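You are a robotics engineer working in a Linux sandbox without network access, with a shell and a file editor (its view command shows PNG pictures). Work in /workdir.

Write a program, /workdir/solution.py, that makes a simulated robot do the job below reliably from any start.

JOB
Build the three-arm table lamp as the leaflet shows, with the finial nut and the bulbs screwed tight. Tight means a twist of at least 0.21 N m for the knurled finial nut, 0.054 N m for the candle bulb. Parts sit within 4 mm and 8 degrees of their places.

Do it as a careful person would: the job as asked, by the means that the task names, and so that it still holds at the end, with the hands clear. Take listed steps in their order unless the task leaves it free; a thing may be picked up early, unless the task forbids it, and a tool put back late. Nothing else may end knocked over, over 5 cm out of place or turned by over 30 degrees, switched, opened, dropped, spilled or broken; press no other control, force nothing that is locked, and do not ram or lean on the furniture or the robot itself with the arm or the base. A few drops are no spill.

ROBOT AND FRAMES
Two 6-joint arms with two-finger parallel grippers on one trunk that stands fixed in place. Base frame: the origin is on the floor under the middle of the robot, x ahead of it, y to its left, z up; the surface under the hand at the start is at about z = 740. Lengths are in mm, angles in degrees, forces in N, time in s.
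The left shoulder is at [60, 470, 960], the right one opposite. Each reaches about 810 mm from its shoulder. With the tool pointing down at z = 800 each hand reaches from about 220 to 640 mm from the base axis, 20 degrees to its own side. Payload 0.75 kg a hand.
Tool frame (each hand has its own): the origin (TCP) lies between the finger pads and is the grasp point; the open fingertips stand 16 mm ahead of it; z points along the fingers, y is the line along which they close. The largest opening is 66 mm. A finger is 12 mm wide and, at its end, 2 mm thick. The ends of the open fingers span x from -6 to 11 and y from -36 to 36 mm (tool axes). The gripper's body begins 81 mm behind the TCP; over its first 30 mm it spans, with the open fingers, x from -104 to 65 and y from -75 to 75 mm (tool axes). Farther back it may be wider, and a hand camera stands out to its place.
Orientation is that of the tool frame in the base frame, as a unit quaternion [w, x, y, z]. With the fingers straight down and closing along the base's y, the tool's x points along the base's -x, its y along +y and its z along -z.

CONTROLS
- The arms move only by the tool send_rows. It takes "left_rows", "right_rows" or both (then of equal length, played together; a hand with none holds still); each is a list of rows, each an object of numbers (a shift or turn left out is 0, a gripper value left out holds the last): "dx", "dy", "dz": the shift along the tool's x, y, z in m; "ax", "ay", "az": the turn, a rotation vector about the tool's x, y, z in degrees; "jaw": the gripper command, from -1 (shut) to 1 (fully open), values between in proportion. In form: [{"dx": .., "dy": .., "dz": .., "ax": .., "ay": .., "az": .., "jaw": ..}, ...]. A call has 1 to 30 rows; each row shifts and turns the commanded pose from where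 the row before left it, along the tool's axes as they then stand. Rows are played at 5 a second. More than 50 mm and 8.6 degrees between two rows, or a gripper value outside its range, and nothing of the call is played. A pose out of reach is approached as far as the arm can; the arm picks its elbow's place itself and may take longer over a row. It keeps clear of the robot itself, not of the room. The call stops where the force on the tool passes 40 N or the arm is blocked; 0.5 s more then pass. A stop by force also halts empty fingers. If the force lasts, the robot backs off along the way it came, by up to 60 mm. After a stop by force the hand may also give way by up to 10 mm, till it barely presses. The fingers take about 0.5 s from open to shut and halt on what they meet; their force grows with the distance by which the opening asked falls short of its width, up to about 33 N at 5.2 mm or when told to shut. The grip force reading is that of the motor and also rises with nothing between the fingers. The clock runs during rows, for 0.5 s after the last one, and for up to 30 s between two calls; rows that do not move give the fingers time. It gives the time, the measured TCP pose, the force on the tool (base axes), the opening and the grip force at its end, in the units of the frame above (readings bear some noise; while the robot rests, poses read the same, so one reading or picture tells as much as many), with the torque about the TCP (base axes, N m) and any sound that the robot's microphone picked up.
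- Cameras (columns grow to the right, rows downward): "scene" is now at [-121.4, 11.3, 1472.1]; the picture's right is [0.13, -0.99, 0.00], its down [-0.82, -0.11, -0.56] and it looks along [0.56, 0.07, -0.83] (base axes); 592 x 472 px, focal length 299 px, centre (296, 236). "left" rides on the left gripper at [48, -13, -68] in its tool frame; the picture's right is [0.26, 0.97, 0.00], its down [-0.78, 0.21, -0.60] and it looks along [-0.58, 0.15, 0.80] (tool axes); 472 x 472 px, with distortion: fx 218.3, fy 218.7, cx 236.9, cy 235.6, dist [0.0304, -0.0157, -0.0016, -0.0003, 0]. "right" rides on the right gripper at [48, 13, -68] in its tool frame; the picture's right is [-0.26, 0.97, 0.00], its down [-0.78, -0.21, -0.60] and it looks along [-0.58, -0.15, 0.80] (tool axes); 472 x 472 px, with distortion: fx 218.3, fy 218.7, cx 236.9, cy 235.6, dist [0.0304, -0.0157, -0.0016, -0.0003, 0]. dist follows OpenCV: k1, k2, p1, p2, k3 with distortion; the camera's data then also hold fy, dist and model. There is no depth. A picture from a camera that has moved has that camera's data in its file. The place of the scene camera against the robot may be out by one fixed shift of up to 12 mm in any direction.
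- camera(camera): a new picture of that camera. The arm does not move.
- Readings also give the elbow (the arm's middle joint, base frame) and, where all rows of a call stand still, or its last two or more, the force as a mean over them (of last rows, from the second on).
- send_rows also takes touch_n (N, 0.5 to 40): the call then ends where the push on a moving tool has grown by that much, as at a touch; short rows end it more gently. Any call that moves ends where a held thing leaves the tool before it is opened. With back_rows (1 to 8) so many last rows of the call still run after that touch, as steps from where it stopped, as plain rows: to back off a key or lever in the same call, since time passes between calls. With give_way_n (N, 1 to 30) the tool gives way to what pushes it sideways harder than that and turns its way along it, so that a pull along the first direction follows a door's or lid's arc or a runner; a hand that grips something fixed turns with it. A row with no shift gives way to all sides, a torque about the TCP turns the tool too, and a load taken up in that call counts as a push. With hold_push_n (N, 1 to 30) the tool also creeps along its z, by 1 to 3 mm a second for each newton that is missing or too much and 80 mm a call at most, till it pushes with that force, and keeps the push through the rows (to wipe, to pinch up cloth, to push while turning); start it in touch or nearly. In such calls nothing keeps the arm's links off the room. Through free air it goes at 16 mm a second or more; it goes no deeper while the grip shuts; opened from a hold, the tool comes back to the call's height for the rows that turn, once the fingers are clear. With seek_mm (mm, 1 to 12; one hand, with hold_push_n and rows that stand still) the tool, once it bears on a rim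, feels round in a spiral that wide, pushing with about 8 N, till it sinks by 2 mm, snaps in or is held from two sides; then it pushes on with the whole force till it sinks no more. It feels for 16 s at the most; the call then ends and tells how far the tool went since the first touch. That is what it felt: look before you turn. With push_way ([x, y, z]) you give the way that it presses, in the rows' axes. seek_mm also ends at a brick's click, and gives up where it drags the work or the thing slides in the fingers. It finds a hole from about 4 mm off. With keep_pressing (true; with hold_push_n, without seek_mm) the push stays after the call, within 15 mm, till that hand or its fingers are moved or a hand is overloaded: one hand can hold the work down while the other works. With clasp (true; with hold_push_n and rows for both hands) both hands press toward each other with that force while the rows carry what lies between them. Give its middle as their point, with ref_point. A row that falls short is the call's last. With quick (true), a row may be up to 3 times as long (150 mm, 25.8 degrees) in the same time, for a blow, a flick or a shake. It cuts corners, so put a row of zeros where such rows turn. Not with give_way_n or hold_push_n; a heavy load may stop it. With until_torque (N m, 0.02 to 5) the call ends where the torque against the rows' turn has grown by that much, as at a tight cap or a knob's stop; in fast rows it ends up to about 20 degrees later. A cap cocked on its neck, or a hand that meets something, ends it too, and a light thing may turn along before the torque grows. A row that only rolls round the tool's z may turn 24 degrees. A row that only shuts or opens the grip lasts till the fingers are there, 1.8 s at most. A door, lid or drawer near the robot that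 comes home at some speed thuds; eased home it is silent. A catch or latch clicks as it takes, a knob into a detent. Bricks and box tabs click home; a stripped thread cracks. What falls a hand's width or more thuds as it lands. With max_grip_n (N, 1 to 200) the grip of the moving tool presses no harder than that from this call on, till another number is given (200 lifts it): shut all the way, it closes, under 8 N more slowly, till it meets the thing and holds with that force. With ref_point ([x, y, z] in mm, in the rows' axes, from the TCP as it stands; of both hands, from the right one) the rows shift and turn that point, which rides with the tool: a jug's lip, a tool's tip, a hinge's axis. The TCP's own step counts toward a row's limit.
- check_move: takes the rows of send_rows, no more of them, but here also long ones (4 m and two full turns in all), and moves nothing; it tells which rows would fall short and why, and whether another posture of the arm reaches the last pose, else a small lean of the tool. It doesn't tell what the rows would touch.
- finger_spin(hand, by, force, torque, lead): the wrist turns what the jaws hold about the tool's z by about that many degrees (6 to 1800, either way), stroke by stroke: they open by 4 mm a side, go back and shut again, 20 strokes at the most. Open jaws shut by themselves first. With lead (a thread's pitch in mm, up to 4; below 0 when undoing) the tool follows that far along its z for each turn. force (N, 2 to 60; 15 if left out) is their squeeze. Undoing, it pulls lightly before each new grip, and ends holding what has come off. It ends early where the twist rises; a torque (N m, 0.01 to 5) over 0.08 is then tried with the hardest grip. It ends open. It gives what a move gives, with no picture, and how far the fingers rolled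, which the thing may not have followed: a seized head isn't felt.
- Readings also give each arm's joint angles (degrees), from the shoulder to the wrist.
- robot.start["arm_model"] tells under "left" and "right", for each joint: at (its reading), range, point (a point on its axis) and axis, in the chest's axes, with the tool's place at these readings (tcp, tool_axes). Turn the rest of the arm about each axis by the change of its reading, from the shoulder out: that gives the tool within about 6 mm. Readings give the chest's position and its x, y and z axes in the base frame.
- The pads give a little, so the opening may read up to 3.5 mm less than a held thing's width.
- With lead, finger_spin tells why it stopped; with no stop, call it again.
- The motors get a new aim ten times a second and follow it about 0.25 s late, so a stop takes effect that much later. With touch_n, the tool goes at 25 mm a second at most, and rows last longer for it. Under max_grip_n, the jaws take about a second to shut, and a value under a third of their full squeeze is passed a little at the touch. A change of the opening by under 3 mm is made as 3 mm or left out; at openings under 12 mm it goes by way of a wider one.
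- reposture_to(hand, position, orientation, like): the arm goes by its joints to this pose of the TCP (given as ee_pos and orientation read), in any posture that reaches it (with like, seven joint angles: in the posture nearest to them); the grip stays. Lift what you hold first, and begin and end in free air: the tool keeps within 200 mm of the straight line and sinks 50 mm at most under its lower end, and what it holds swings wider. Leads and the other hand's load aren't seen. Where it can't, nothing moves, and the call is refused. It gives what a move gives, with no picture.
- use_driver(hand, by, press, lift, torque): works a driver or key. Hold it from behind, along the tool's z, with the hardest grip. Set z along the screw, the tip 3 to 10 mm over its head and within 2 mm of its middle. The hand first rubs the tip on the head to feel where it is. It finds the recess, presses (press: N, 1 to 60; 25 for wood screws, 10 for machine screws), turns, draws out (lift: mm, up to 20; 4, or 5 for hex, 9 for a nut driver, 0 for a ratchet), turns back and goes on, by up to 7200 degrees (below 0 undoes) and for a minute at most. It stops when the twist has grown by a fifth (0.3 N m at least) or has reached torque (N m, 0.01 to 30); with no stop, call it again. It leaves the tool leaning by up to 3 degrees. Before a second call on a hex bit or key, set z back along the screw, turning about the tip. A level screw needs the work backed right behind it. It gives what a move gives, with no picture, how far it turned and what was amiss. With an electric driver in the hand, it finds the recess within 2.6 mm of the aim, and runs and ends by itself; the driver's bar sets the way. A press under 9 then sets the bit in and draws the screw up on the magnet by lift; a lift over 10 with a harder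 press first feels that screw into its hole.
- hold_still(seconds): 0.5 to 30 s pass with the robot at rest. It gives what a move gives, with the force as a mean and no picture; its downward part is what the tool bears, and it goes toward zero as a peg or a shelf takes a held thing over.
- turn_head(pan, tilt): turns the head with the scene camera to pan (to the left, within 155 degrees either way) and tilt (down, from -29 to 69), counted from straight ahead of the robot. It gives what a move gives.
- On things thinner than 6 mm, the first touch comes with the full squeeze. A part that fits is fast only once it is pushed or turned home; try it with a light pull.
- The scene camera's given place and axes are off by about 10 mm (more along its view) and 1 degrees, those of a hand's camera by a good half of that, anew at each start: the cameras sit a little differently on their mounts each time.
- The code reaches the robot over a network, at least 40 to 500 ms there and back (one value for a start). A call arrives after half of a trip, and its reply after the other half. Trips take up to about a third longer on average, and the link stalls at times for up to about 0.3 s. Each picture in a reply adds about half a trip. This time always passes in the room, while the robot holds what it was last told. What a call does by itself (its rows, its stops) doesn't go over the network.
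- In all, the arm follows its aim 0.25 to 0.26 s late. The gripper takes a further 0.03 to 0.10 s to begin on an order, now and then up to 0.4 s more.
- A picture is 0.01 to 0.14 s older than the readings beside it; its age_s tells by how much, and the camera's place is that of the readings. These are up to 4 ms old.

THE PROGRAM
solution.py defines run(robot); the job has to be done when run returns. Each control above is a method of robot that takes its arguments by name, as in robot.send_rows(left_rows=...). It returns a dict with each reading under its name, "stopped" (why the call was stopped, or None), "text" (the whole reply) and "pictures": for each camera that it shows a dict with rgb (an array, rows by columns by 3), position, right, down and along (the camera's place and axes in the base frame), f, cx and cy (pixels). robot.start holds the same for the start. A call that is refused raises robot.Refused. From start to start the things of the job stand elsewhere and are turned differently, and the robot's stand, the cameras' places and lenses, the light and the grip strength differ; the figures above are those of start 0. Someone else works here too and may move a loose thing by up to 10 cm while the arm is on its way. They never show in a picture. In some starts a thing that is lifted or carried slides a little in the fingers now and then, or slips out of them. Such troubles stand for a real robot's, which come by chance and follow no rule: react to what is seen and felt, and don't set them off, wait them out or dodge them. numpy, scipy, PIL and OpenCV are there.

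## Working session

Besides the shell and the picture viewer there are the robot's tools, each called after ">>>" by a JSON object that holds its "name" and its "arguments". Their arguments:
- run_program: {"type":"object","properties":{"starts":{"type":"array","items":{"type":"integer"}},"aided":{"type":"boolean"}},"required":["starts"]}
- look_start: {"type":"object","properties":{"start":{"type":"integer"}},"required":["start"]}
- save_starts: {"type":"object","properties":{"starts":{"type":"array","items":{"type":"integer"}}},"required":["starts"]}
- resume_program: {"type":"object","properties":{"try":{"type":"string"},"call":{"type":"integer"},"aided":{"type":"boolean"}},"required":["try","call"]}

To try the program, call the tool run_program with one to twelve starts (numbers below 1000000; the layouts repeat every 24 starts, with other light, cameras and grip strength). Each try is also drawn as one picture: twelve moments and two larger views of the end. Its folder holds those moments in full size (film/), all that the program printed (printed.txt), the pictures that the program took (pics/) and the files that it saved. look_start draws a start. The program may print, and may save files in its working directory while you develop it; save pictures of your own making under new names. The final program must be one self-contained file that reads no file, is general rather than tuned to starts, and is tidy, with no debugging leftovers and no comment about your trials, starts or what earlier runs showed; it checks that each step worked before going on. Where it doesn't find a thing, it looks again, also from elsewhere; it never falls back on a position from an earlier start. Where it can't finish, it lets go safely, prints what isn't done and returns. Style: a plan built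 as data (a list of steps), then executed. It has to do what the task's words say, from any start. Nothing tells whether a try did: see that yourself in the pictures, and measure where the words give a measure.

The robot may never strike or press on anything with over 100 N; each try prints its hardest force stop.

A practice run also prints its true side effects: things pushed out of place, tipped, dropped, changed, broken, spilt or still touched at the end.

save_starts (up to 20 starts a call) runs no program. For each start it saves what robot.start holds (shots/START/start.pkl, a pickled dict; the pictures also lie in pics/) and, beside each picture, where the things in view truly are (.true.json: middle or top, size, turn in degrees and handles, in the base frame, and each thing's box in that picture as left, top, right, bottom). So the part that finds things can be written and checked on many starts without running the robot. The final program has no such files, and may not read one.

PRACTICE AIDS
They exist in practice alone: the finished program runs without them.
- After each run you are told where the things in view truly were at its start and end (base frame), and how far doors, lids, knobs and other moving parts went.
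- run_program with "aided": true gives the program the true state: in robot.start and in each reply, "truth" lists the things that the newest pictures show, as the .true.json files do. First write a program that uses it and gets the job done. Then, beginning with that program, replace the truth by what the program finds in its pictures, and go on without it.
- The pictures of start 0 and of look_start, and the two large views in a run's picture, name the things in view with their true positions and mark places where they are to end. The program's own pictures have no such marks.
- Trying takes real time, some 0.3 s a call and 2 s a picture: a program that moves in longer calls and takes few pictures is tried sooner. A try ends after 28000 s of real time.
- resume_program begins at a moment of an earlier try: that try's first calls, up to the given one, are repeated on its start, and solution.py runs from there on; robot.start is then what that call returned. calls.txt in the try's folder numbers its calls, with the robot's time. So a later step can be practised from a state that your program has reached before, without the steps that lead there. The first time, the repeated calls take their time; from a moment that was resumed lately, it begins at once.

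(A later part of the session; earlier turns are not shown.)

```bash
cd /workdir/dev; cat src/55_grasp* src/60_planner*
```

```text
# ------------------------------------------------------------------ choosing grasps

@dataclass(frozen=True)
class Grip:
    """The fingers take a part at this height on its axis, with their tips so far beyond."""
    height: float
    depth: float
    width: float
    force: float = 200.0
    give: float = 4.0       # how far the arm may press on where the part is held up, without turning it in the fingers
    base: tuple = (0, 0, 0)     # where that axis begins


GRIPS = dict(stem=Grip(18, 10, 40, give=3), bead=Grip(15, 9, 39.5, give=2.3), hub=Grip(16, 8, 54.8),
             arm=Grip(0, 0, 11), cover=Grip(5, 3.3, 47), nut=Grip(4.9, 3.3, 28), pan=Grip(7, 3.8, 58.4),
             sleeve=Grip(20, 6, 29, 22), bulb=Grip(35, 5.5, 33.5, 16), shade=Grip(46, 8, 54.6, 22),
             socket=Grip(21, 6, 20, base=(SOCKET, 0, 10)))
FINGERTIP = np.array([3.3, 0, 16.3])
GAZE = np.array([-0.6, 0, 0.8])     # the way a hand's camera looks
SPINS = np.arange(0, 360, 10)


def grip_on(part):
    return GRIPS["socket" if part.fallen else part.kind]


@functools.cache
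def grasps_with(grip):
    """The tool's poses in a part's frame: a row for each lean of the hand, a column for each turn about the part."""
    leans = np.arange(-135, 136, 7.5)
    if grip is GRIPS["arm"]:
        leans, flips = np.repeat(np.arange(-15, 41, 5), 2), np.tile([0, 180], 12)
        grasps = shift(1.5, 0, 0.3 + 0.085 * np.abs(leans)) @ spin(Y, leans) @ spin(Z, flips) @ spin(X, 180) @ shift(-FINGERTIP)
        return grasps[hand_gap(carried(inverse(grasps), SHAPES["arm"].skin), FULL_OPENING).min(1) > 3, None]
    lowest = 1.6 + grip.depth * np.cos(np.radians(leans)) + 5 * np.abs(np.sin(np.radians(leans)))
    leans, heights = leans[lowest < grip.height + 3], np.maximum(grip.height, lowest)[lowest < grip.height + 3]
    grasps = shift(0, 0, heights) @ spin(Y, leans) @ spin(X, 180) @ shift(UP * grip.depth - FINGERTIP)
    return shift(grip.base) @ spin(Z, SPINS) @ grasps[:, None]


def grasps_of(part):
    return grasps_with(grip_on(part))


@dataclass
class Goal:
    """Where a part is to go."""
    host: Part
    seat: np.ndarray
    entry: float = 0.0      # how far above its seat it meets the host
    period: float = 10.0    # it may be turned about its axis by any multiple of this
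    turn: float = 0.0       # how far it is screwed on before it is let go

    @property
    def pose(self):
        return self.seat if self.host is None else self.host.pose @ self.seat

    def tool(self, part, height, aim=(0, 0, 0)):
        """The tool's pose at which it holds the part so high above here."""
        return shift(aim) @ raised(self.pose, height) @ inverse(part.seat)

    def offset(self, part):
        """From here to the part."""
        return (part.pose - self.pose)[:3, 3]


def raised(T, height):
    return shift(0, 0, height) @ T


def backed(T, distance):
    return T @ shift(0, 0, -np.asarray(distance, float))


def withdrawn(T, hand):
    """Off an upright part that a hand has gripped from above, leaning toward its shoulder to stay within reach."""
    tips, lean = carried(T, FINGERTIP), 15 * unit(np.cross(UP, hand.arm.shoulder - T[..., :3, 3]))
    return from_step(np.concatenate([tips, lean], -1)) @ shift(-tips) @ backed(T, 55)


def taking(T, lift=45):
    """The poses by which a hand takes a part at T, and how much closer than usual it may come to things in each."""
    return [(backed(T, 65), 0), (backed(T, 30), 0), (raised(T, 5), 0), (T, 5), (raised(T, lift / 2), 0), (raised(T, lift), 0)]


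def giving(T, goal):
    """The same for putting it down."""
    poses = [(raised(T, height), 0) for height in (goal.entry + 32, goal.entry + 6, goal.entry / 2 + 5, 5)] + [(T, 5)]
    if goal.turn:
        turns = np.linspace(0, goal.turn, int(abs(goal.turn) / 25) + 2)[1:]
        poses += [(turned_about(goal.pose[:3, 3], turn) @ T, 5) for turn in turns]
    return poses + [(backed(poses[-1][0], distance), 0) for distance in (20, 50)]


def strain(joints):
    """How awkward postures are: a stretched elbow, a straight wrist, a joint near its end."""
    near_end = np.maximum(0, 12 - np.minimum(joints - JOINT_RANGE[0], JOINT_RANGE[1] - joints))
    return np.nan_to_num(near_end @ [0.5, 0.5, 1.2, 0.5, 1.2, 0.4], nan=np.inf)


class Ways:
    """What it costs each hand to go through a row of poses, for a table of grasps."""

    def __init__(self, hands, stops, width, obstacles, lean_cost, shunned, blind_cost=0):
        poses, self.slack = np.stack([pose for pose, _ in stops], -3), np.array([slack for _, slack in stops])
        dislike = lean_cost * angle_between(poses[..., 0, :3, Z], -UP)
        dislike += blind_cost * ramp(angle_between(poses[..., 0, :3, :3] @ GAZE, -UP), 62, 92)
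        for T in shunned:
            alike = (length(poses[..., :3, 3] - T[:3, 3]) < 20) & (np.sum(poses[..., :3, :3] * T[:3, :3], (-1, -2)) > 2.8)
            dislike += 12 * alike.any(-1)
        self.width, self.obstacles, self.known = width, obstacles, {}
        self.joints = {hand: hand.arm.joints_for(poses) for hand in hands}
        self.least = {}
        for hand, joints in self.joints.items():
            jumps = np.abs(np.diff(joints, axis=-2)).max((-1, -2)) > 50
            self.least[hand] = np.where(jumps, np.inf, strain(joints).max(-1) + dislike)

    def costs(self, hand, row):
        """The cost of each grasp in a row of the table, and the opening that suits it."""
        if (hand, row) not in self.known:
            least = self.least[hand][row]
            costs, openings, gaps = np.full(len(least), np.inf), np.zeros(len(least)), np.zeros(len(least))
            for room, extra in ((8, 0), (4, 7), (2, 25)):
                opening = min(self.width + 2 * room, FULL_OPENING)
                tried = np.flatnonzero((least + extra < costs) & (gaps > -room - 4) & (openings != opening))
                if len(tried):
                    each = self.obstacles.gap(hand.arm, self.joints[hand][row, tried].reshape(-1, 6), opening, enough=10)
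                    gaps[tried] = (each.reshape(len(tried), -1) + self.slack).min(1)
                    cost = least + extra + np.where(gaps > -2.5, 0.6 * np.maximum(0, 9 - gaps) ** 2, np.inf)
                    openings[cost < costs] = opening
                    costs = np.minimum(costs, cost)
            self.known[hand, row] = costs, openings
        return self.known[hand, row]


@dataclass
class Transfer:
    """How a hand takes a part and puts it down."""
    cost: float = np.inf
    hand: Hand = None
    grasp: np.ndarray = None
    spin: float = 0.0       # the part's turn about its axis at the goal
    openings: tuple = ()


def best_transfer(grasps, take, give, period, ceiling=np.inf):
    """The cheapest grasp that serves at both ends.  Without a way to take the part, it is in the hand already."""
    spins = SPINS[:grasps.shape[1]]
    mismatch = np.where((spins - spins[:, None]) % period == 0, 0, np.inf)
    rows = [(least.min() + (take.least[hand][row].min() if take else 0), hand, row)
            for hand in give.least for row, least in enumerate(give.least[hand])]
    best = Transfer(ceiling)
    for least, hand, row in sorted(rows, key=lambda entry: entry[0]):
        if least >= best.cost:
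            break
        first, first_opening = take.costs(hand, row) if take else (np.where(spins == 0, 0, np.inf), 0 * spins)
        if first.min() < best.cost:
            last, last_opening = give.costs(hand, row)
            total = first[:, None] + last + mismatch
            a, b = np.unravel_index(total.argmin(), total.shape)
            if total[a, b] < best.cost:
                best = Transfer(total[a, b], hand, grasps[row, a], spins[b] - spins[a], (first_opening[a], last_opening[b]))
    return best if best.hand else Transfer()


# ------------------------------------------------------------------ planning

# For each part: what it is mounted on, where it sits there, and how far above that it meets its host.
MOUNTS = dict(stem=("foot", (0, 0, 36), 124), bead=("foot", (0, 0, 72), 88), hub=("foot", (0, 0, 102), 58),
              arm=("hub", (HOLE, 0, 27), 20.8), cover=("foot", (0, 0, 136), 24), nut=("foot", (0, 0, 158), 2),
              pan=("arm", (SOCKET, 0, 10), 34), sleeve=("arm", (SOCKET, 0, 13.4), 30.6),
              bulb=("arm", (SOCKET, 0, 39.3), 4.7), shade=("arm", (SOCKET, 0, 13.4), 87))
THIRDS, FACINGS = np.array([0, 120, 240]), np.arange(0, 120, 5)
FOOT_RADIUS, LAMP_RADIUS = 66.0, 116.0
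EASY_TRANSFER, STOPOVER_COST = 40.0, 25.0


def excess(value, easy, limit):
    """A cost that begins where a value is no longer easy, and is 10 at its limit."""
    return 10 * np.maximum(0, (value - easy) / (limit - easy)) ** 3


def level_distance(points, others):
    """From each of the points to the nearest of the others, as seen from above."""
    return cKDTree(others[:, :2]).query(points[..., :2])[0]


def girth(part):
    return length((part.skin - part.middle)[:, :2]).max()


def least_cost(part, ways):
    return best_transfer(grasps_of(part), ways, ways, 360, 100).cost / 2


class Planner:
    """Chooses hands, grasps and places.  It moves nothing."""

    def __init__(self, room, hands):
        self.room, self.hands = room, hands
        self.foot = room.of_kind("foot")[0]
        self.shunned = []       # tool poses at which something went wrong

    def spans(self, points):
        """How far the points are from each hand's shoulder, as seen from above."""
        return length((points[..., None, :] - [hand.arm.shoulder for hand in self.hands])[..., :2])

    def nearest_hand(self, point):
        return self.hands[self.spans(point).argmin()]

    def loose(self):
        return [part for part in self.room.besides([self.foot]) if part.host is None]

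    # Where the lamp is built.

    def facing_costs(self, sites):
        """For each site and each bearing of the lamp's arms, how hard the sockets are to reach."""
        spans = self.spans(sites[..., None, None, :] + (HOLE + SOCKET) * spin(Z, FACINGS[:, None] + THIRDS)[..., :3, X])
        return (excess(spans.min(-1), 500, 548) + 0.2 * excess(spans.max(-1), 640, 760) + 0.002 * spans.min(-1)).sum(-1)

    def lane(self, sites):
        return np.linspace(self.foot.pose[:3, 3], sites, 12, axis=-2)

    def blocks(self, part, sites, radius):
        """Whether a part is in the foot's lane to each site, or within a radius of the site."""
        gaps = length((self.lane(sites) - part.middle)[..., :2]) - girth(part)
        return (gaps.min(-1) < FOOT_RADIUS + 8) | (gaps[..., -1] < radius)

    def site(self):
        """Where the foot should stand for a hand to reach the nut and each bulb from straight above."""
        sites = grid_over((320, -260), (600, 260), 6, MAT_TOP).reshape(-1, 3)
        sites = sites[self.room.mat.depth(sites) > 35]
        spans, low = self.spans(sites), self.room.fixed[self.room.fixed[:, Z] < MAT_TOP + 60]
        costs = (self.facing_costs(sites).min(-1) + excess(spans.min(-1), 500, 548) + excess(spans[:, 1], 540, 620)
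                 + excess(-self.room.mat.depth(sites), -FOOT_RADIUS - 5, -42)
                 + excess(-level_distance(self.lane(sites), low).min(-1), -FOOT_RADIUS - 30, -FOOT_RADIUS - 8)
                 + 0.01 * length(sites - self.foot.pose[:3, 3])
                 + sum(1.5 * self.blocks(part, sites, LAMP_RADIUS) for part in self.loose() if part.kind != "arm"))
        return sites[costs.argmin()]

    def built_at(self, site):
        """Points on the lamp as it will stand at the site with its arms."""
        poses = dict(foot=shift(site) @ spin(Z, FACINGS[self.facing_costs(site).argmin(), None]))
        for kind in ("hub", "nut", "arm", "pan"):
            host, seat, _ = MOUNTS[kind]
            poses[kind] = poses[host] @ spin(Z, THIRDS if kind == "arm" else 0) @ shift(seat)
        return np.vstack([points for kind in poses for points in carried(poses[kind], SHAPES[kind].skin)])

    def later_points(self, part, site):
        """What will stand round a part once the lamp has its arms."""
        gone = [part, *self.room.family(self.foot), *self.room.of_kind("arm"), *self.room.of_kind("hub")]
        return np.vstack([self.room.points(gone), self.built_at(site)])

    def later_cost(self, part, pose, site):
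        """How hard it will be to take the part from this pose then."""
        hands = [self.nearest_hand(site)] if part.kind == "nut" else self.hands
        obstacles = Obstacles(self.later_points(part, site), self.room.headroom)
        return least_cost(part, self.ways_to_take(part, pose, obstacles, hands, part.kind == "nut"))

    def in_the_way(self, part, site):
        """Whether a loose part would be hard to take once the lamp has its arms."""
        at_risk = part.kind == "nut" or part.kind not in ("hub", "arm") and self.blocks(part, site, 280)
        return at_risk and self.later_cost(part, part.pose, site) > 15

    def place_aside(self, part, site):
        """A place on the mat where the part is out of the way and easy to take."""
        swept = carried(shift(self.lane(site)), self.foot.shape.skin[::9])
        taken, options = np.vstack([self.room.points([part]), self.built_at(site), *swept]), []
        hands = [self.spans(site).argmin()] if part.kind == "nut" else [0, 1]
        for goal in self.free_places(part, taken, lambda spots: 0.02 * length(spots - site) + 0.01 * length(
                spots - part.middle) + excess(self.spans(spots)[:, hands].min(-1), 510, 610)):
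            later = self.later_cost(part, goal.pose, site)
            if later < 14:
                last_leg = least_cost(part, self.ways_to_give(part, goal, grasps_of(part), self.hands))
                options.append((later + min(self.direct(part, goal).cost, EASY_TRANSFER + STOPOVER_COST + last_leg), goal))
                if options[-1][0] < 20 or len(options) == 5:
                    break
        if not options:
            raise Trouble(f"no room to set the {part.kind} aside")
        return min(options, key=lambda option: option[0])[1]

    def nearest_place(self, part):
        """A place on the mat where the hand that holds a part can put it down, well clear of the lamp."""
        taken, hand = self.room.points([part]), self.hands.index(part.host)
        places = self.free_places(part, taken, lambda spots: 0.01 * length(spots - part.middle) + excess(
            self.spans(spots)[:, hand], 460, 600) + excess(-length(spots - self.foot.pose[:3, 3]), -230, -130))
        for goal in places:
            if self.direct(part, goal, EASY_TRANSFER).hand:
                return goal
        raise Trouble(f"no room to put the {part.kind} down")

    def free_places(self, part, taken, dislike):
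        """Places on the mat that are clear of the taken points, the better ones first."""
        spots = grid_over((215, -450), (660, 450), 10, MAT_TOP).reshape(-1, 3)
        seats, period = [] if part.kind in ("bulb", "arm") else [np.eye(4)], 360 if part.kind == "arm" else 10
        if part.kind in ("bulb", "arm") or part.pose[Z, Z] < 0.5 and part.kind != "pan":
            for tilt in (72, -72) if part.fallen else [0] if part.kind == "arm" else [90]:
                seats += list(spin(Z, SPINS[::9]) @ resting(part.kind, tilt))
        radius = length(carried(seats[-1], part.shape.skin)[:, :2]).max()
        room = level_distance(spots, taken[::3]) - radius
        costs = np.where((room > 10) & (self.room.mat.depth(spots) > radius + 6), dislike(spots) + excess(-room, -50, -10), np.inf)
        for _ in range(24):
            if np.isfinite(costs.min()):
                spot = spots[costs.argmin()]
                costs[length(spots - spot) < 35] = np.inf
                yield from (Goal(None, shift(spot) @ seat, period=period) for seat in seats)

    # Where the parts go.

    def mounted(self, kind):
        return [part for part in self.room.family(self.foot) if part.kind == kind]

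    def spare(self, kind):
        """The parts of a kind that are still to be mounted, or the one that is in a hand."""
        spare = [part for part in self.room.of_kind(kind) if part not in self.mounted(kind)]
        return [part for part in spare if part.host in self.hands] or spare

    def goals(self, kind):
        """The places on the lamp that may be filled next by a part of this kind."""
        host_kind, seat, entry = MOUNTS[kind]
        hosts, mounted = self.mounted(host_kind), self.mounted(kind)
        if host_kind == "arm":
            supply = self.nearest_hand(np.mean([part.middle for part in self.spare(kind)], 0))
            free = [arm for arm in hosts if not any(part.host is arm for part in mounted)]
            return [Goal(max(free, key=lambda arm: length(carried(arm.pose, seat) - supply.arm.shoulder)), shift(seat), entry)]
        if kind == "arm":
            return [Goal(hosts[0], spin(Z, turn) @ shift(seat), entry, 360) for turn in THIRDS
                    if all(abs(wrapped(turn - bearing(arm.seat[:3, 3]))) > 60 for arm in mounted)]
        if kind == "hub":
            return [Goal(self.foot, shift(seat) @ spin(Z, self.turn_to_face(self.foot)), entry, 120)]
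        return [Goal(self.foot, shift(seat), entry, turn=-220 if kind == "nut" else 0)]

    def turn_to_face(self, part):
        """How far a part on the lamp's rod is from the bearing at which the hands reach all sockets best."""
        costs = self.facing_costs(self.foot.pose[:3, 3])
        return wrapped(FACINGS[costs.argmin()] - bearing(part.pose[:3, X]), 120)

    def choose(self, kind):
        """The easiest of the spare parts of a kind, with its goal and what taking it there costs."""
        return min([(self.direct(part, goal).cost, part, goal) for part in self.spare(kind) for goal in self.goals(kind)],
                   key=lambda option: option[0])

    def turn_for_arm(self):
        """How far to turn the hub so that the next arm goes in easily."""
        hub, costs = self.mounted("hub")[0], {}
        seat = hub.seat
        for turn in (0, -30, 30, -60, 60, -90, 90, -120, 120):
            if min(costs.values(), default=np.inf) > 18 + abs(turn) / 20:
                hub.seat = seat @ spin(Z, turn)
                costs[turn] = self.choose("arm")[0] + (turn != 0) * (12 + abs(turn) / 20)
        hub.seat = seat
        return min(costs, key=costs.get)

    # How they get there.

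    def ways_to_take(self, part, pose, obstacles, hands=None, upright=False):
        return Ways(hands or self.hands, taking(pose @ grasps_of(part)), grip_on(part).width, obstacles,
                    0.9 if upright else 0.08, self.shunned)

    def ways_to_give(self, part, goal, grasps, hands):
        return Ways(hands, giving(goal.pose @ grasps, goal), grip_on(part).width, self.room.obstacles([part]),
                    1.5 if goal.turn else 0.04, self.shunned, 45 if goal.host else 0)

    def direct(self, part, goal, ceiling=np.inf):
        """The best transfer of a part, from the hand or from where it lies, straight to a goal."""
        if part.host in self.hands:
            grasps = spin(Z, SPINS)[None] @ inverse(part.seat)
            return best_transfer(grasps, None, self.ways_to_give(part, goal, grasps, [part.host]), goal.period, ceiling)
        grasps, take = grasps_of(part), self.ways_to_take(part, part.pose, self.room.obstacles([part]))
        return best_transfer(grasps, take, self.ways_to_give(part, goal, grasps, self.hands), goal.period, ceiling)

    def next_leg(self, part, goal):
        """How to move a part toward a goal, and where to: there, or to a place where it can be taken anew."""
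        best, leg = self.direct(part, goal), goal
        if best.cost > EASY_TRANSFER and (part.kind != "arm" or part.fallen):
            grasps, obstacles, total = grasps_of(part), self.room.obstacles([part]), best.cost
            give = self.ways_to_give(part, goal, grasps, self.hands)
            hands = self.spans(part.middle).argmin(), self.spans(goal.pose[:3, 3]).argmin()
            for stop in self.free_places(part, self.room.points([part]), lambda spots: excess(
                    self.spans(spots)[:, hands], 480, 680).sum(1) + 0.01 * length(spots - part.middle)):
                first = self.direct(part, stop, total - STOPOVER_COST)
                if first.hand:
                    take = self.ways_to_take(part, stop.pose, obstacles)
                    second = best_transfer(grasps, take, give, goal.period, total - STOPOVER_COST - first.cost)
                    if second.hand:
                        best, leg, total = first, stop, first.cost + second.cost + STOPOVER_COST
                if total < STOPOVER_COST + EASY_TRANSFER and leg is not goal:
                    break
        if not best.hand:
            raise Trouble(f"no way to bring the {part.kind} to its place")
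        return best, leg

    def handle(self, handles, moved, motions):
        """By which of the handles, and how, a hand can take part of the lamp through a row of motions."""
        obstacles, options = self.room.obstacles(self.room.family(moved)), []
        for part in handles:
            T, width = part.pose @ grasps_of(part), grip_on(part).width
            take = Ways(self.hands, taking(T)[:4], width, self.room.obstacles([part]), 0.08, self.shunned)
            stops = [*(motion @ T for motion in motions[::4]), backed(motions[-1] @ T, 50)]
            move = Ways(self.hands, [(pose, 0) for pose in stops], width, obstacles, 0, [])
            options.append((part, best_transfer(grasps_of(part), take, move, 360)))
        part, transfer = min(options, key=lambda option: option[1].cost)
        if not transfer.hand:
            raise Trouble(f"no way to move the {moved.kind}")
        return part, transfer

    def stroke(self, part):
        """The best clockwise stroke on an upright part: the hand, the grasp that begins it, and its arc."""
        grasps, obstacles, options = grasps_of(part), self.room.obstacles([part]), []
        grasps = grasps[grasps[:, 0, Z, Z] < -0.85]
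        T, counts = shift(part.pose[:3, 3]) @ grasps, np.arange(1, 29)
        runs = (np.arange(len(SPINS))[:, None] - np.r_[0, counts]) % len(SPINS)
        for hand in self.hands:
            ways = Ways([hand], [(T, 7), (withdrawn(T, hand), 0)], grip_on(part).width, obstacles, 0.8, [])
            for row, joints in enumerate(ways.joints[hand][:, :, 0]):
                costs = ways.costs(hand, row)[0][runs]
                smooth = np.abs(np.diff(joints[runs], axis=1)).max(-1) < 40
                costs = np.maximum.accumulate(np.where(smooth, np.maximum(costs[:, 1:], costs[:, :1]), np.inf), 1) + 400 / counts
                first, count = np.unravel_index(costs.argmin(), costs.shape)
                options.append((costs.min(), hand, grasps[row, first], SPINS[counts[count]]))
        cost, *best = min(options, key=lambda option: option[0])
        if cost > 150:
            raise Trouble(f"no hand can turn the {part.kind}")
        return best

    # Where to look from.

    def viewpoint(self, hand, goal, T):
        """A pose near T from which the camera sees the goal past the held part, and not as it will on the way down."""
        part, view, entry = hand.load, hand.view, carried(goal.pose, UP * goal.entry)
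        marks = goal.host.skin[np.argsort(length(goal.host.skin - entry))[:150:3]]
        offsets = np.array(list(itertools.product(range(-44, 45, 22), range(-44, 45, 22), (0, 25))))
        joints = hand.arm.joints_for(shift(offsets) @ T)
        usable = strain(joints) < max(4, strain(hand.arm.joints_for(T)))
        usable[usable] = self.room.obstacles([part]).gap(hand.arm, joints[usable], hand.opening, part.seat_skin) > 12
        eye = carried(T @ inverse(view.tool), view.eye) - entry
        worth = np.minimum(angle_between(eye + offsets, eye - 25 * UP), 28) / 28 - 0.004 * length(offsets)
        for k in np.flatnonzero(usable):
            points = carried(view.tool @ inverse(T), marks - offsets[k])
            worth[k] += 2 * np.mean(view.shows(view.pixels(points)) & ~hidden(view.eye, points, part.shape, view.tool @ part.seat))
        return shift(offsets[np.where(usable, worth, -1).argmax()]) @ T if usable.any() else T

    def outlooks(self, hand, point, count, distance=150):
        """Postures from which the camera sees a point from different sides."""
        leans = np.arange(-45, 46, 15)[:, None]
        poses = (shift(point) @ spin(Z, SPINS[::3]) @ spin(Y, leans + 180) @ shift(0.45 * distance, 0, -distance)).reshape(-1, 4, 4)
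        joints = hand.arm.joints_for(poses)
        joints = joints[strain(joints) < 4]
        if len(joints):
            joints = joints[self.room.obstacles().gap(hand.arm, joints, FULL_OPENING) > 25]
        eyes, chosen = hand.arm.camera(joints, hand.arm.errors)[:, :3, 3], []
        worth = 150 - angle_between(eyes - point, UP)
        for _ in range(min(count, len(joints))):
            chosen.append(np.argmax(worth - 0.08 * effort(joints, joints[chosen[-1]] if chosen else hand.joints)))
            worth = np.minimum(worth, length(eyes - eyes[chosen[-1]]))
        return joints[chosen]
```

```bash
cd /workdir/dev; sed -n 1,290p src/70_job*
```

```text
# ------------------------------------------------------------------ handling the parts

# Joint angles, the same for either arm: well above the table, and from which the cameras see all of it.
PARKED = np.array([0.0, -22.0, 108.0, 0.0, 94.0, 0.0])
SURVEY = np.array([[17, -5, 119, -35, 51, -132], [25, 27, 69, -32, 95, -71], [36, 8, 98, -29, 85, -69],
                   [16, 43, 36, 23, 114, -50], [-25, -4, 111, 37, 85, -4], [30, 22, 70, 18, 82, -7],
                   [59, -10, 112, -20, 86, 7], [44, 13, 84, -8, 74, 25], [26, 32, 65, 37, 98, 27],
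                   [22, 21, 88, 61, 50, 77], [24, 39, 51, 41, 87, 99], [34, 10, 96, 33, 48, 138]], float)
NEARBY = leaps_along((X, (-9, 0, 9)), (Y, (-9, 0, 9)))
SLIDES = leaps_along((X, (-5, 0, 5)), (Z, (-5, 0, 5)), (4, (-14, 0, 14)))
SEEN, WELL_SEEN = 0.2, 0.36     # shares of a part's lines that must show
PECKS, PECK_STEP = 18, 2.8


def pinch(part):
    """The frame in the tool at which the fingers grip a part."""
    return shift(FINGERTIP - UP * grip_on(part).depth)


def visible(part):
    """Which of the six ways to move show in a picture; a ball's tilt doesn't."""
    return np.array([1, 1, 1] + [part.kind != "bead"] * 3)


class Hunch:
    """The odds of a seat being so far from where it was seen.  A camera judges least well along its line of sight."""

    PLAY = 1.1

    def __init__(self, line_of_sight):
        self.places, along = grid_over((-6, -6), (6.1, 6.1), 0.25), unit(line_of_sight * [1, 1, 0])
        self.odds = (5 + (self.places @ along / 1.5) ** 2 + (self.places @ np.cross(UP, along) / 0.9) ** 2) ** -3.5

    def likeliest(self):
        return self.places.reshape(-1, 3)[ndimage.gaussian_filter(self.odds, 3).argmax()]

    def rule_out(self, place):
        self.odds *= 1 - 0.9 * ramp(length(self.places - place), self.PLAY + 0.4, self.PLAY - 0.4)


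class Worker:
    """Finds, takes and puts down parts, and checks each of these by sight and feel."""

    def __init__(self, robot):
        self.hands = [Hand(robot, side) for side in ("left", "right")]
        self.room = self.planner = self.foot = None
        self.attempt = None     # the tool pose at which a hand last set out to take or leave something

    # Getting about.

    def swing(self, hand, joints, opening=None):
        obstacles, load = self.room.obstacles([hand.load]), hand.load and hand.load.seat_skin
        hand.swing(plan_route(hand.arm, hand.joints, joints, lambda way: obstacles.gap(hand.arm, way, hand.opening, load)),
                   opening)

    def park(self, hand):
        if effort(hand.joints, PARKED) > 40:
            self.swing(hand, PARKED)

    def travel(self, hand, joints, opening=None):
        """Takes a hand to a posture, with the other one out of its way."""
        if np.isnan(joints).any():
            raise Trouble(f"the {hand.side} hand can't reach there")
        self.park(self.hands[hand is self.hands[0]])
        self.swing(hand, joints, opening)

    def back_out(self, hand, speed=0.4):
        way_out, hand.way_out = hand.way_out, None
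        if way_out is not None:
            hand.glide(way_out, speed)

    # Looking.

    def look_from(self, hand, postures):
        views = []
        for joints in postures:
            try:
                self.travel(hand, joints, None if hand.load else FULL_OPENING)
            except Trouble:
                continue
            views.append(hand.look())
        return views

    def search(self, part):
        """Looks for a part that isn't seen where it should be: first near there, then all over the table."""
        near, find = np.array([*part.middle[:2], MAT_TOP]), self.find_lamp if part is self.foot else self.find_part
        hand = min(self.hands, key=lambda hand: length(near - hand.arm.shoulder) + 400 * bool(hand.load))
        views = self.look_from(hand, self.planner.outlooks(hand, near, 5, 290 if part is self.foot else 190))
        if not find(part, Volume(views, self.room.mat, near - 150, near + 150), WELL_SEEN):
            views += [view for hand in self.hands for view in self.look_from(hand, SURVEY)]
            if not find(part, Volume(views, self.room.mat, *WORK_SPACE), SEEN + 0.05):
                raise Trouble(f"the {part.kind} isn't to be found")
        part.lost = False

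    def find_part(self, part, volume, enough):
        others = self.room.besides([part])
        if part.host and fit([part], nearest_views(volume.views, part.middle, 5), part.pose, [2, 2, 2, 1, 1, 2], others).support > enough:
            return True
        for found in volume.find([part.kind], others, self.room.fixed, [RESTS]):
            if found.support > enough + 0.04:
                part.seat, part.host, part.fallen = found.seat, None, found.fallen
                return True
        return False

    def find_lamp(self, foot, volume, enough):
        """Tries the lamp, turned every way, where it stood and wherever the colours suit its foot."""
        lamp, axes, fits = self.room.family(foot), shift(foot.pose[:3, 3]), []
        turns = range(-60, 60, 10) if self.planner.mounted("hub") else [0]
        for guess in [foot] + [guesses[0] for guesses in volume.guesses("foot", 0, True)][:3]:
            leaps = [np.r_[(guess.pose - axes)[:2, 3], 0, 0, 0, turn] for turn in turns]
            views = nearest_views(volume.views, guess.middle, 4)[::-1]
            tried = [fit(lamp, views[-1:], axes, [5, 5, 1, 0, 0, 4], (), (9, 4, 2), leap) for leap in leaps]
            leap = max(tried, key=lambda found: found.support).step
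            fits.append(fit(lamp, views, axes, [3, 3, 1, 0, 0, 2], self.room.besides(lamp), leap=leap))
        best = max(fits, key=lambda found: found.support)
        if best.support > enough:
            foot.move(best.motion)
        return best.support > enough

    def locate(self, part, views):
        """Measures a part that lies on the table.  Drops the earlier pictures if it has moved since."""
        afloat, standing = self.room.mat.afloat(part), abs(part.pose[Z, Z]) > 0.995
        if abs(afloat) < 2.5:
            part.move(shift(0, 0, -afloat))
        tilt, turn = (0.3, 3 * (part.kind in ("hub", "arm"))) if standing else (4, 5)
        spread = [3, 3, 0.8 if abs(afloat) < 2.5 else 3, tilt, tilt, turn]
        found = best_fit([part], views, shift(part.middle), spread, self.room.besides([part]), NEARBY, WELL_SEEN)
        if len(views) > 1 and found.latest < 0.5 * found.support:
            del views[:-1]
            return self.locate(part, views)
        if found.support < SEEN:
            part.lost = True
            raise Trouble(f"the {part.kind} isn't where it was")
        part.move(found.motion)

    def locate_lamp(self, views, point, host=None, turns=()):
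        """Measures the lamp, most exactly at this point, and then the host's play on it."""
        self.foot.move(shift(0, 0, MAT_TOP - self.foot.pose[Z, 3]))
        lamp, axes = self.room.family(self.foot), shift(point)
        turning = 1.5 if any(part.kind == "hub" for part in lamp) else 0
        leaps = [to_step(inverse(axes) @ turned_about(self.foot.middle, turn) @ axes) for turn in turns]
        found = best_fit(lamp, views, axes, [2, 2, 1, 0.3, 0.3, turning], self.room.besides(lamp),
                         [*leaps, *NEARBY], WELL_SEEN + 0.05 if leaps else SEEN + 0.05)
        if found.lines < 60:
            return
        if min(found.support, found.latest + 0.05) < SEEN:
            self.foot.lost = True
            raise Trouble("the lamp isn't where it was")
        self.foot.move(axes @ from_step(found.step * [1, 1, 1, 0, 0, 1]) @ inverse(axes))
        if host not in (None, self.foot):
            family = self.room.family(host)
            spread = [0.4, 0.4, 0.4, 0.8, 0.8, 2] if host.kind == "hub" else [0.3, 0.3, 0.4, 0, 0.4, 1.5]
            host.move(fit(family, views, host.pose, spread, self.room.besides(family), (3, 1.5, 1.2)).motion)

    def note_load(self, hand, view, spread):
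        """Measures how the held part sits in the fingers, and notes how it looks there."""
        part, others = hand.load, self.room.besides([hand.load])
        part.move(fit([part], [view], hand.pose @ pinch(part), visible(part) * spread, others, (5, 2.5, 1.2)).motion)
        hand.tracing = Tracing(part, view, others)

    def examine(self, hand):
        """Looks whether the held part has slid in the fingers, and how far.  Returns the picture."""
        part, view = hand.load, hand.look()
        if hand.opening < grip_on(part).width * 0.6:
            raise Trouble(f"the {part.kind} has left the fingers")
        axes, others, unmoved = hand.pose @ pinch(part), self.room.besides([part]), hand.tracing.kept(view)
        if unmoved < 0.7:
            spread, leaps = visible(part) * [2.5, 0.5, 2.5, 1, 5, 1], visible(part) * SLIDES
            found = best_fit([hand.tracing], [view], axes, spread, others, leaps, 0.6 * hand.tracing.support)
            if found.support / hand.tracing.support < 0.4 > unmoved:
                found = best_fit([part], [view], axes, spread, others, leaps, 1)
            elif found.support / hand.tracing.support < unmoved + 0.1:
                return view
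            part.move(found.motion)
            self.note_load(hand, view, 0.25 * np.abs(found.step))
        return view

    # Taking and putting down.

    def close_on(self, part, transfer):
        """Comes up to a part, measuring it on the way, and grips it."""
        hand, grip, views = transfer.hand, grip_on(part), []
        self.attempt = part.pose @ transfer.grasp
        self.travel(hand, hand.arm.joints_for(backed(self.attempt, 65)), transfer.openings[0])
        hand.way_out = hand.pose
        for distance in (30, 10, 0):
            views.append(hand.look())
            if part in self.room.family(self.foot):
                self.locate_lamp(views[-2:], carried(part.pose, UP * grip.height), part)
            else:
                self.locate(part, views)
            hand.glide(backed(part.pose @ transfer.grasp, distance), free=distance > 0)
        hand.shut(grip.force)
        if not -5 < hand.opening - grip.width < 3.5:
            hand.open(transfer.openings[0])
            part.lost = part.host is None
            raise Trouble(f"the fingers didn't close on the {part.kind}")

    def take(self, part, transfer):
        hand = transfer.hand
        self.close_on(part, transfer)
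        miss = to_step(inverse(hand.pose @ pinch(part)) @ part.pose @ transfer.grasp @ pinch(part))
        centred = from_step(miss * [1, 0, 1, 0, 1, 0])      # the fingers have pushed it to their middle
        part.seat, part.host = pinch(part) @ centred @ inverse(transfer.grasp @ pinch(part)), hand
        hand.load, hand.way_out = part, raised(hand.pose, 45)
        self.note_load(hand, hand.look(), [0.7, 0.4, 0.7, 0.7, 1.5, 0.7])
        self.back_out(hand, 0.15)
        self.examine(hand)

    def let_go(self, hand, opening):
        hand.glide(hand.pose, free=False)
        hand.open(opening)
        hand.load, hand.way_out = None, backed(hand.pose, 50)
        self.back_out(hand)

    def set_down(self, hand, goal, opening):
        """Puts the held part on the mat."""
        part = hand.load
        self.travel(hand, hand.arm.joints_for(goal.tool(part, 32)))
        self.examine(hand)
        hand.way_out = hand.pose
        hand.glide(goal.tool(part, 10))
        hand.glide(goal.tool(part, -3), 0.12, free=False)
        self.examine(hand)
        if goal.offset(part)[Z] > 4.5:
            raise Trouble(f"the {part.kind} doesn't come down to the mat")
        part.put(shift(goal.offset(part) * [1, 1, 0]) @ goal.pose, None)
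        self.let_go(hand, opening)
        self.locate(part, [hand.look()])

    def put_on(self, hand, goal, opening):
        """Lowers the held part onto its seat on the lamp, feeling for it round where it is seen."""
        part, views = hand.load, []

        def measure():
            views.append(self.examine(hand))
            self.locate_lamp(views[:1] + views[1:][-1:], carried(goal.pose, UP * goal.entry), goal.host)

        self.travel(hand, hand.arm.joints_for(self.planner.viewpoint(hand, goal, goal.tool(part, goal.entry + 32))))
        measure()
        hand.glide(goal.tool(part, goal.entry + 28))
        hunch = Hunch(part.middle - hand.camera[:3, 3])
        for count in range(PECKS):
            hand.way_out, aim = goal.tool(part, goal.entry + 24), hunch.likeliest()
            for above in (13, 5):
                hand.glide(goal.tool(part, goal.entry + above, aim))
                if count % 3 == 0:
                    measure()
            entered = self.peck(hand, goal, aim)
            landing = goal.offset(part) * [1, 1, 0]
            if self.catch_thread(hand, goal) if goal.turn else entered and self.push_home(hand, goal, landing):
                break
            hunch.rule_out(landing)
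        else:
            raise Trouble(f"the {part.kind} won't go on")
        part.put(goal.pose, goal.host)
        part.fallen = False
        self.let_go(hand, opening)
        self.confirm(part, hand.look())

    def peck(self, hand, goal, aim):
        """Lowers the held part by small steps till it is held up.  Returns whether it has gone past the entry."""
        part, lags = hand.load, []
        for target in np.arange(goal.offset(part)[Z] - PECK_STEP, goal.entry - 20, -PECK_STEP):
            hand.glide(goal.tool(part, target, aim), 0.12, free=False)
            height = goal.offset(part)[Z]
            lags.append(height - target)
            if height < goal.entry - 4.5 or lags[-1] - min(lags) > grip_on(part).give:
                break
        return height < max(goal.entry - 4.5, goal.entry / 2 + 0.5)

    def push_home(self, hand, goal, landing):
        """Slides a part that has entered down to its seat, or else off again.  Returns whether it is home."""
        part = hand.load
        for target in [*np.arange(goal.entry - 22, 8, -45), -3.5]:
            hand.glide(goal.tool(part, target, landing), 0.15, free=False)
            self.examine(hand)
            if goal.offset(part)[Z] > (target + 8 if target > 0 else min(4, goal.entry / 2 + 0.5)):
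                hand.glide(goal.tool(part, goal.entry + 13, landing), 0.2, free=False)
                return False
        return True

    def catch_thread(self, hand, goal):
        """Turns the held part on, and tries it with a light pull.  Turns it back if it has come along."""
        centre = hand.load.pose[:3, 3]
        hand.twirl(centre, goal.turn, -2.5, 0.4)
        rest = hand.pose
        hand.glide(raised(rest, 7.5), 0.12, free=False)
```

```bash
cd /workdir/dev; sed -n 291,560p src/70_job*
```

```text
        if (hand.pose - rest)[Z, 3] < 3.2:
            return True
        hand.glide(raised(rest, 14), 0.2)
        hand.twirl(centre, -goal.turn, free=True)
        return False

    def confirm(self, part, view):
        """Checks that a part which has been let go sits on its seat."""
        self.locate_lamp([view], part.middle, part.host)
        turning = 2 * (part.kind in ("hub", "arm"))
        found = fit([part], [view], part.pose, [1.5, 1.5, 2, 2, 2, turning], self.room.besides([part]))
        if found.support < SEEN:
            part.lost = True
            raise Trouble(f"the {part.kind} isn't seen on its seat")
        part.move(turned_about(part.pose[:3, 3], found.step[5]))

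    def bring(self, part, goal):
        """Takes a part to its goal, by way of the mat if no one grasp serves at both ends."""
        for _ in range(3):
            if part.host not in self.hands:
                self.take(part, self.planner.next_leg(part, goal)[0])
            transfer, leg = self.planner.next_leg(part, goal)
            turned = replace(leg, seat=leg.seat @ spin(Z, transfer.spin))
            self.attempt = turned.pose @ transfer.grasp
            (self.put_on if leg.host else self.set_down)(transfer.hand, turned, transfer.openings[1])
            if leg is goal:
                return
        raise Trouble(f"the {part.kind} doesn't get to its place")

    def shove(self, handles, moved, motions, speed):
        """Grips the lamp by one of the handles, and takes a part of it through a row of motions."""
        handle, transfer = self.planner.handle(handles, moved, motions)
        hand = transfer.hand
        self.close_on(handle, transfer)
        poses = motions @ hand.pose
        try:
            hand.trace(poses[1:], speed, free=False)
            lag = (poses[-1] - hand.pose)[:3, 3] * [1, 1, 0]
            if 5 < length(lag) < 35:
                hand.glide(shift(lag) @ poses[-1], speed, free=False)
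        finally:
            moved.move(motions[length((poses - hand.pose)[:, :3, 3]).argmin()])
            self.let_go(hand, transfer.openings[1])
        self.locate_lamp([hand.look()], handle.middle, moved)

    def unload(self, for_good=False):
        """Puts down what the hands hold, to be taken anew.  An upright arm is better kept, as it would topple."""
        for part in [hand.load for hand in self.hands if hand.load]:
            if for_good or part.kind != "arm" or part.fallen:
                self.bring(part, self.planner.nearest_place(part))

    def shun_attempt(self):
        if self.attempt is not None:
            self.planner.shunned.append(self.attempt)
        self.attempt = None

    def regroup(self):
        """After trouble: backs out of tight places, and finds what has left the fingers or its place."""
        for hand in self.hands:
            if hand.load and hand.opening < grip_on(hand.load).width * 0.6:
                hand.load.put(hand.load.pose, None)
                hand.load.lost, hand.load = True, None
            self.back_out(hand, 0.25)
        for part in self.room.parts:
            if part.lost:
                self.search(part)


# ------------------------------------------------------------------ the job

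@dataclass
class Thread:
    pitch: float
    home: float             # the part's height on its host when it is tight
    force: float
    twist: float            # what it is tightened to, in N m, unless the fingers slip before that
    least: float            # what the job asks for


THREADS = dict(nut=Thread(1.25, 150, 200, 0.285, 0.21), bulb=Thread(2.8, 30.6, 13, 0.12, 0.054))
WRIST_FRICTION, FIRM = 0.035, 0.085     # in N m; a part that takes a firm twist has come down on its seat
SHORT_STROKE, HARD_STROKES = [9] * 5, 7


class Job(Worker):
    """The steps of the plan.  Each can be begun anew after trouble, and does only what is left of it."""

    site = None

    def survey(self):
        """Looks all over the table with both hands, calibrates the arms from these pictures and finds the parts."""
        views = []
        for joints, hand in itertools.product(SURVEY, self.hands):
            hand.swing([joints], FULL_OPENING)
            views.append(hand.look())
        arms = [hand.arm for hand in self.hands]
        spots = calibrate(arms, views)
        for arm in arms:
            balance_colours(arm, views)
        mat, leaflet = Mat(views), leaflet_points(views, spots)
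        volume = Volume(views, mat, *WORK_SPACE)
        parts = volume.find(list(Counter(COUNTS).elements()), [], leaflet, FINDING)
        standing = [part for part in parts if part.kind not in ("arm", "shade") and part.pose[Z, Z] > 0.99]
        bottoms = np.array([part.pose[:3, 3] for part in standing])
        level = levelling(bottoms, mat.floor(bottoms), (4, 2, 1))
        for arm in arms:
            arm.level = level @ arm.level
        for part in parts:
            part.move(level)
        missing = Counter(COUNTS) - Counter(part.kind for part in parts)
        if missing["foot"]:
            raise Trouble("the foot isn't to be found")
        racks = [carried(shift(*part.pose[:2, 3], MAT_TOP) @ spin(Z, bearing(part.pose[:3, X])), SHAPES["rack"].skin)
                 for part in parts if part.kind == "arm"]
        fixed = np.vstack([leaflet, volume.cloths(parts), *racks])
        parts += [Part(kind, shift(bottoms.mean(0)), lost=True) for kind in missing.elements()]
        self.room = Room(mat, parts, fixed)
        self.planner = Planner(self.room, self.hands)
        self.foot = self.planner.foot

    def mount(self, kind, count=1):
        """Sees to it that so many parts of this kind sit on the lamp."""
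        if len(self.planner.mounted(kind)) < count:
            if kind == "arm" and count > 1 and not any(hand.load for hand in self.hands):
                self.turn_hub(self.planner.turn_for_arm())
            self.bring(*self.planner.choose(kind)[1:])

    def set_aside(self, needs_moving):
        for part in [hand.load for hand in self.hands if hand.load] + self.planner.loose():
            if part.host or needs_moving(part):
                self.bring(part, self.planner.place_aside(part, self.site))

    def draw_foot(self):
        """Clears a lane, and slides the foot by its stem to where the hands reach over the whole lamp."""
        if self.site is None:
            self.site = self.planner.site()
        self.set_aside(lambda part: part.kind != "arm" and self.planner.blocks(part, self.site, FOOT_RADIUS + 25))
        for _ in range(3):
            way = (self.site - self.foot.pose[:3, 3]) * [1, 1, 0]
            if length(way) > 7:
                self.shove(self.planner.mounted("stem"), self.foot, shift(np.linspace(0, way, 29)), 0.2)
        self.site = self.foot.pose[:3, 3]

    def make_room(self):
        """Sets aside what would be hard to take once the lamp has its arms."""
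        self.set_aside(lambda part: self.planner.in_the_way(part, self.site))

    def turn_hub(self, turn):
        if abs(turn) > 5:
            motions = turned_about(self.foot.pose[:3, 3], np.linspace(0, turn, 29))
            self.shove(self.planner.mounted("arm"), self.planner.mounted("hub")[0], motions, 0.4)

    def face_arms(self):
        self.turn_hub(self.planner.turn_to_face(self.planner.mounted("hub")[0]))

    def tighten(self, kind):
        """Screws home the part of this kind that was put on last, stroke by stroke."""
        for part in self.room.family(self.foot):
            if part.kind == kind and not part.tight:
                self.screw(part, THREADS[kind])

    def screw(self, part, thread):
        """Runs a part down in long strokes, and goes on in short ones once it resists, so that slipping fingers stay on."""
        hand, grasp, arc = self.planner.stroke(part)
        long_stroke, twists = np.diff(np.linspace(0, arc, int(arc / 50) + 2)), [part.twist]
        self.travel(hand, hand.arm.joints_for(withdrawn(shift(part.pose[:3, 3]) @ grasp, hand)), FULL_OPENING)
        hand.way_out = hand.pose
        self.follow_thread(part, thread, hand.look())
        hand.glide(shift(part.pose[:3, 3] + 4 * UP) @ grasp)
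        for _ in range(int((part.seat[Z, 3] - thread.home) / thread.pitch * 360 / arc) + 5 + HARD_STROKES):
            self.follow_thread(part, thread, hand.look())
            hand.settle(shift(part.pose[:3, 3]) @ grasp)
            hand.shut(thread.force)
            try:
                steps = SHORT_STROKE[:arc // 9] if twists[-1] > FIRM else long_stroke
                turned, twist = self.stroke(hand, part, thread, steps, thread.twist if twists[-1] > FIRM else FIRM)
            finally:
                hand.open(grip_on(part).width + 14)
                hand.way_out = withdrawn(hand.pose, hand)
            twists.append(twist)
            done = twist > thread.twist or np.sum(np.array(twists) > FIRM) > HARD_STROKES
            if done:
                break
            hand.twirl(part.pose[:3, 3], turned, free=True)
            hand.way_out = withdrawn(hand.pose, hand)
        hand.open(FULL_OPENING)
        self.back_out(hand)
        self.follow_thread(part, thread, hand.look())
        part.tight = done and part.seat[Z, 3] < thread.home + 2
        if not part.tight:
            raise Trouble(f"the {part.kind} doesn't get tight")
        if part.twist < thread.least:
            print(f"The {part.kind} isn't quite tight: the fingers slip on it at {part.twist:.2f} N m.")

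    def follow_thread(self, part, thread, view):
        """Measures how far down its thread the part has come."""
        self.locate_lamp([view], part.middle, part.host, turns=(-20, -10))
        found = fit([part], [view], part.pose, [0.3, 0.3, 0.7, 0, 0, 0], self.room.besides([part]), (4, 2, 1.2))
        part.seat = raised(part.seat, max(found.step[Z], thread.home - part.seat[Z, 3]))

    def stroke(self, hand, part, thread, steps, enough):
        """Turns the gripped part clockwise by steps.  Returns how far, and the greatest twist it took near its home."""
        grip, start, turned, sunk, most = grip_on(part), hand.pose, 0.0, 0.0, 0.0
        if abs(hand.opening - grip.width) > 5:
            raise Trouble(f"the fingers didn't close on the {part.kind}")
        centre = carried(start, carried(inverse(start) @ part.pose, UP * grip.height) * [1, 0, 1])
        for step in steps:
            sinking, shares = min(thread.pitch * step / 360, part.seat[Z, 3] - thread.home), np.linspace(0, 1, 12)[1:]
            hand.trace(shift(0, 0, -sunk - sinking * shares) @ turned_about(centre, -turned - step * shares) @ start, 0.8, False)
            part.seat, turned, sunk = raised(part.seat, -sinking), turned + step, sunk + sinking
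            if part.seat[Z, 3] < thread.home + 2:
                most = max(most, -hand.twist - WRIST_FRICTION)
                part.twist = max(part.twist, most)
            if most > enough:
                break
        return turned, most

    def finish(self):
        for hand in self.hands:
            self.park(hand)

    def give_up(self):
        """Puts down what the hands hold, and takes them clear."""
        self.unload(for_good=True)
        self.finish()


PLAN = [("survey",), ("mount", "stem"), ("mount", "bead"), ("draw_foot",), ("make_room",), ("mount", "hub"),
        *[("mount", "arm", count) for count in (1, 2, 3)], ("face_arms",), ("mount", "cover"), ("mount", "nut"), ("tighten", "nut"),
        *[("mount", kind, count) for kind in ("pan", "sleeve") for count in (1, 2, 3)],
        *[step for count in (1, 2, 3) for step in (("mount", "bulb", count), ("tighten", "bulb"))],
        *[("mount", "shade", count) for count in (1, 2, 3)], ("finish",)]
ATTEMPTS = 6


def carry_out(job, step):
    """Tries a step till it has worked."""
    for attempt in range(ATTEMPTS):
        try:
            if job.room:
                job.regroup()
            if attempt % 2:
                job.unload()
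            getattr(job, step[0])(*step[1:])
            job.attempt = None
            return True
        except Trouble as trouble:
            print("At", *step, "-", trouble)
            job.shun_attempt()
    return False


def run(robot):
    job = Job(robot)
    for number, step in enumerate(PLAN):
        if not carry_out(job, step):
            print("Not done:", "; ".join(" ".join(map(str, left)) for left in PLAN[number:]))
            if job.room:
                carry_out(job, ("give_up",))
            return
    print("The lamp is built.")
```

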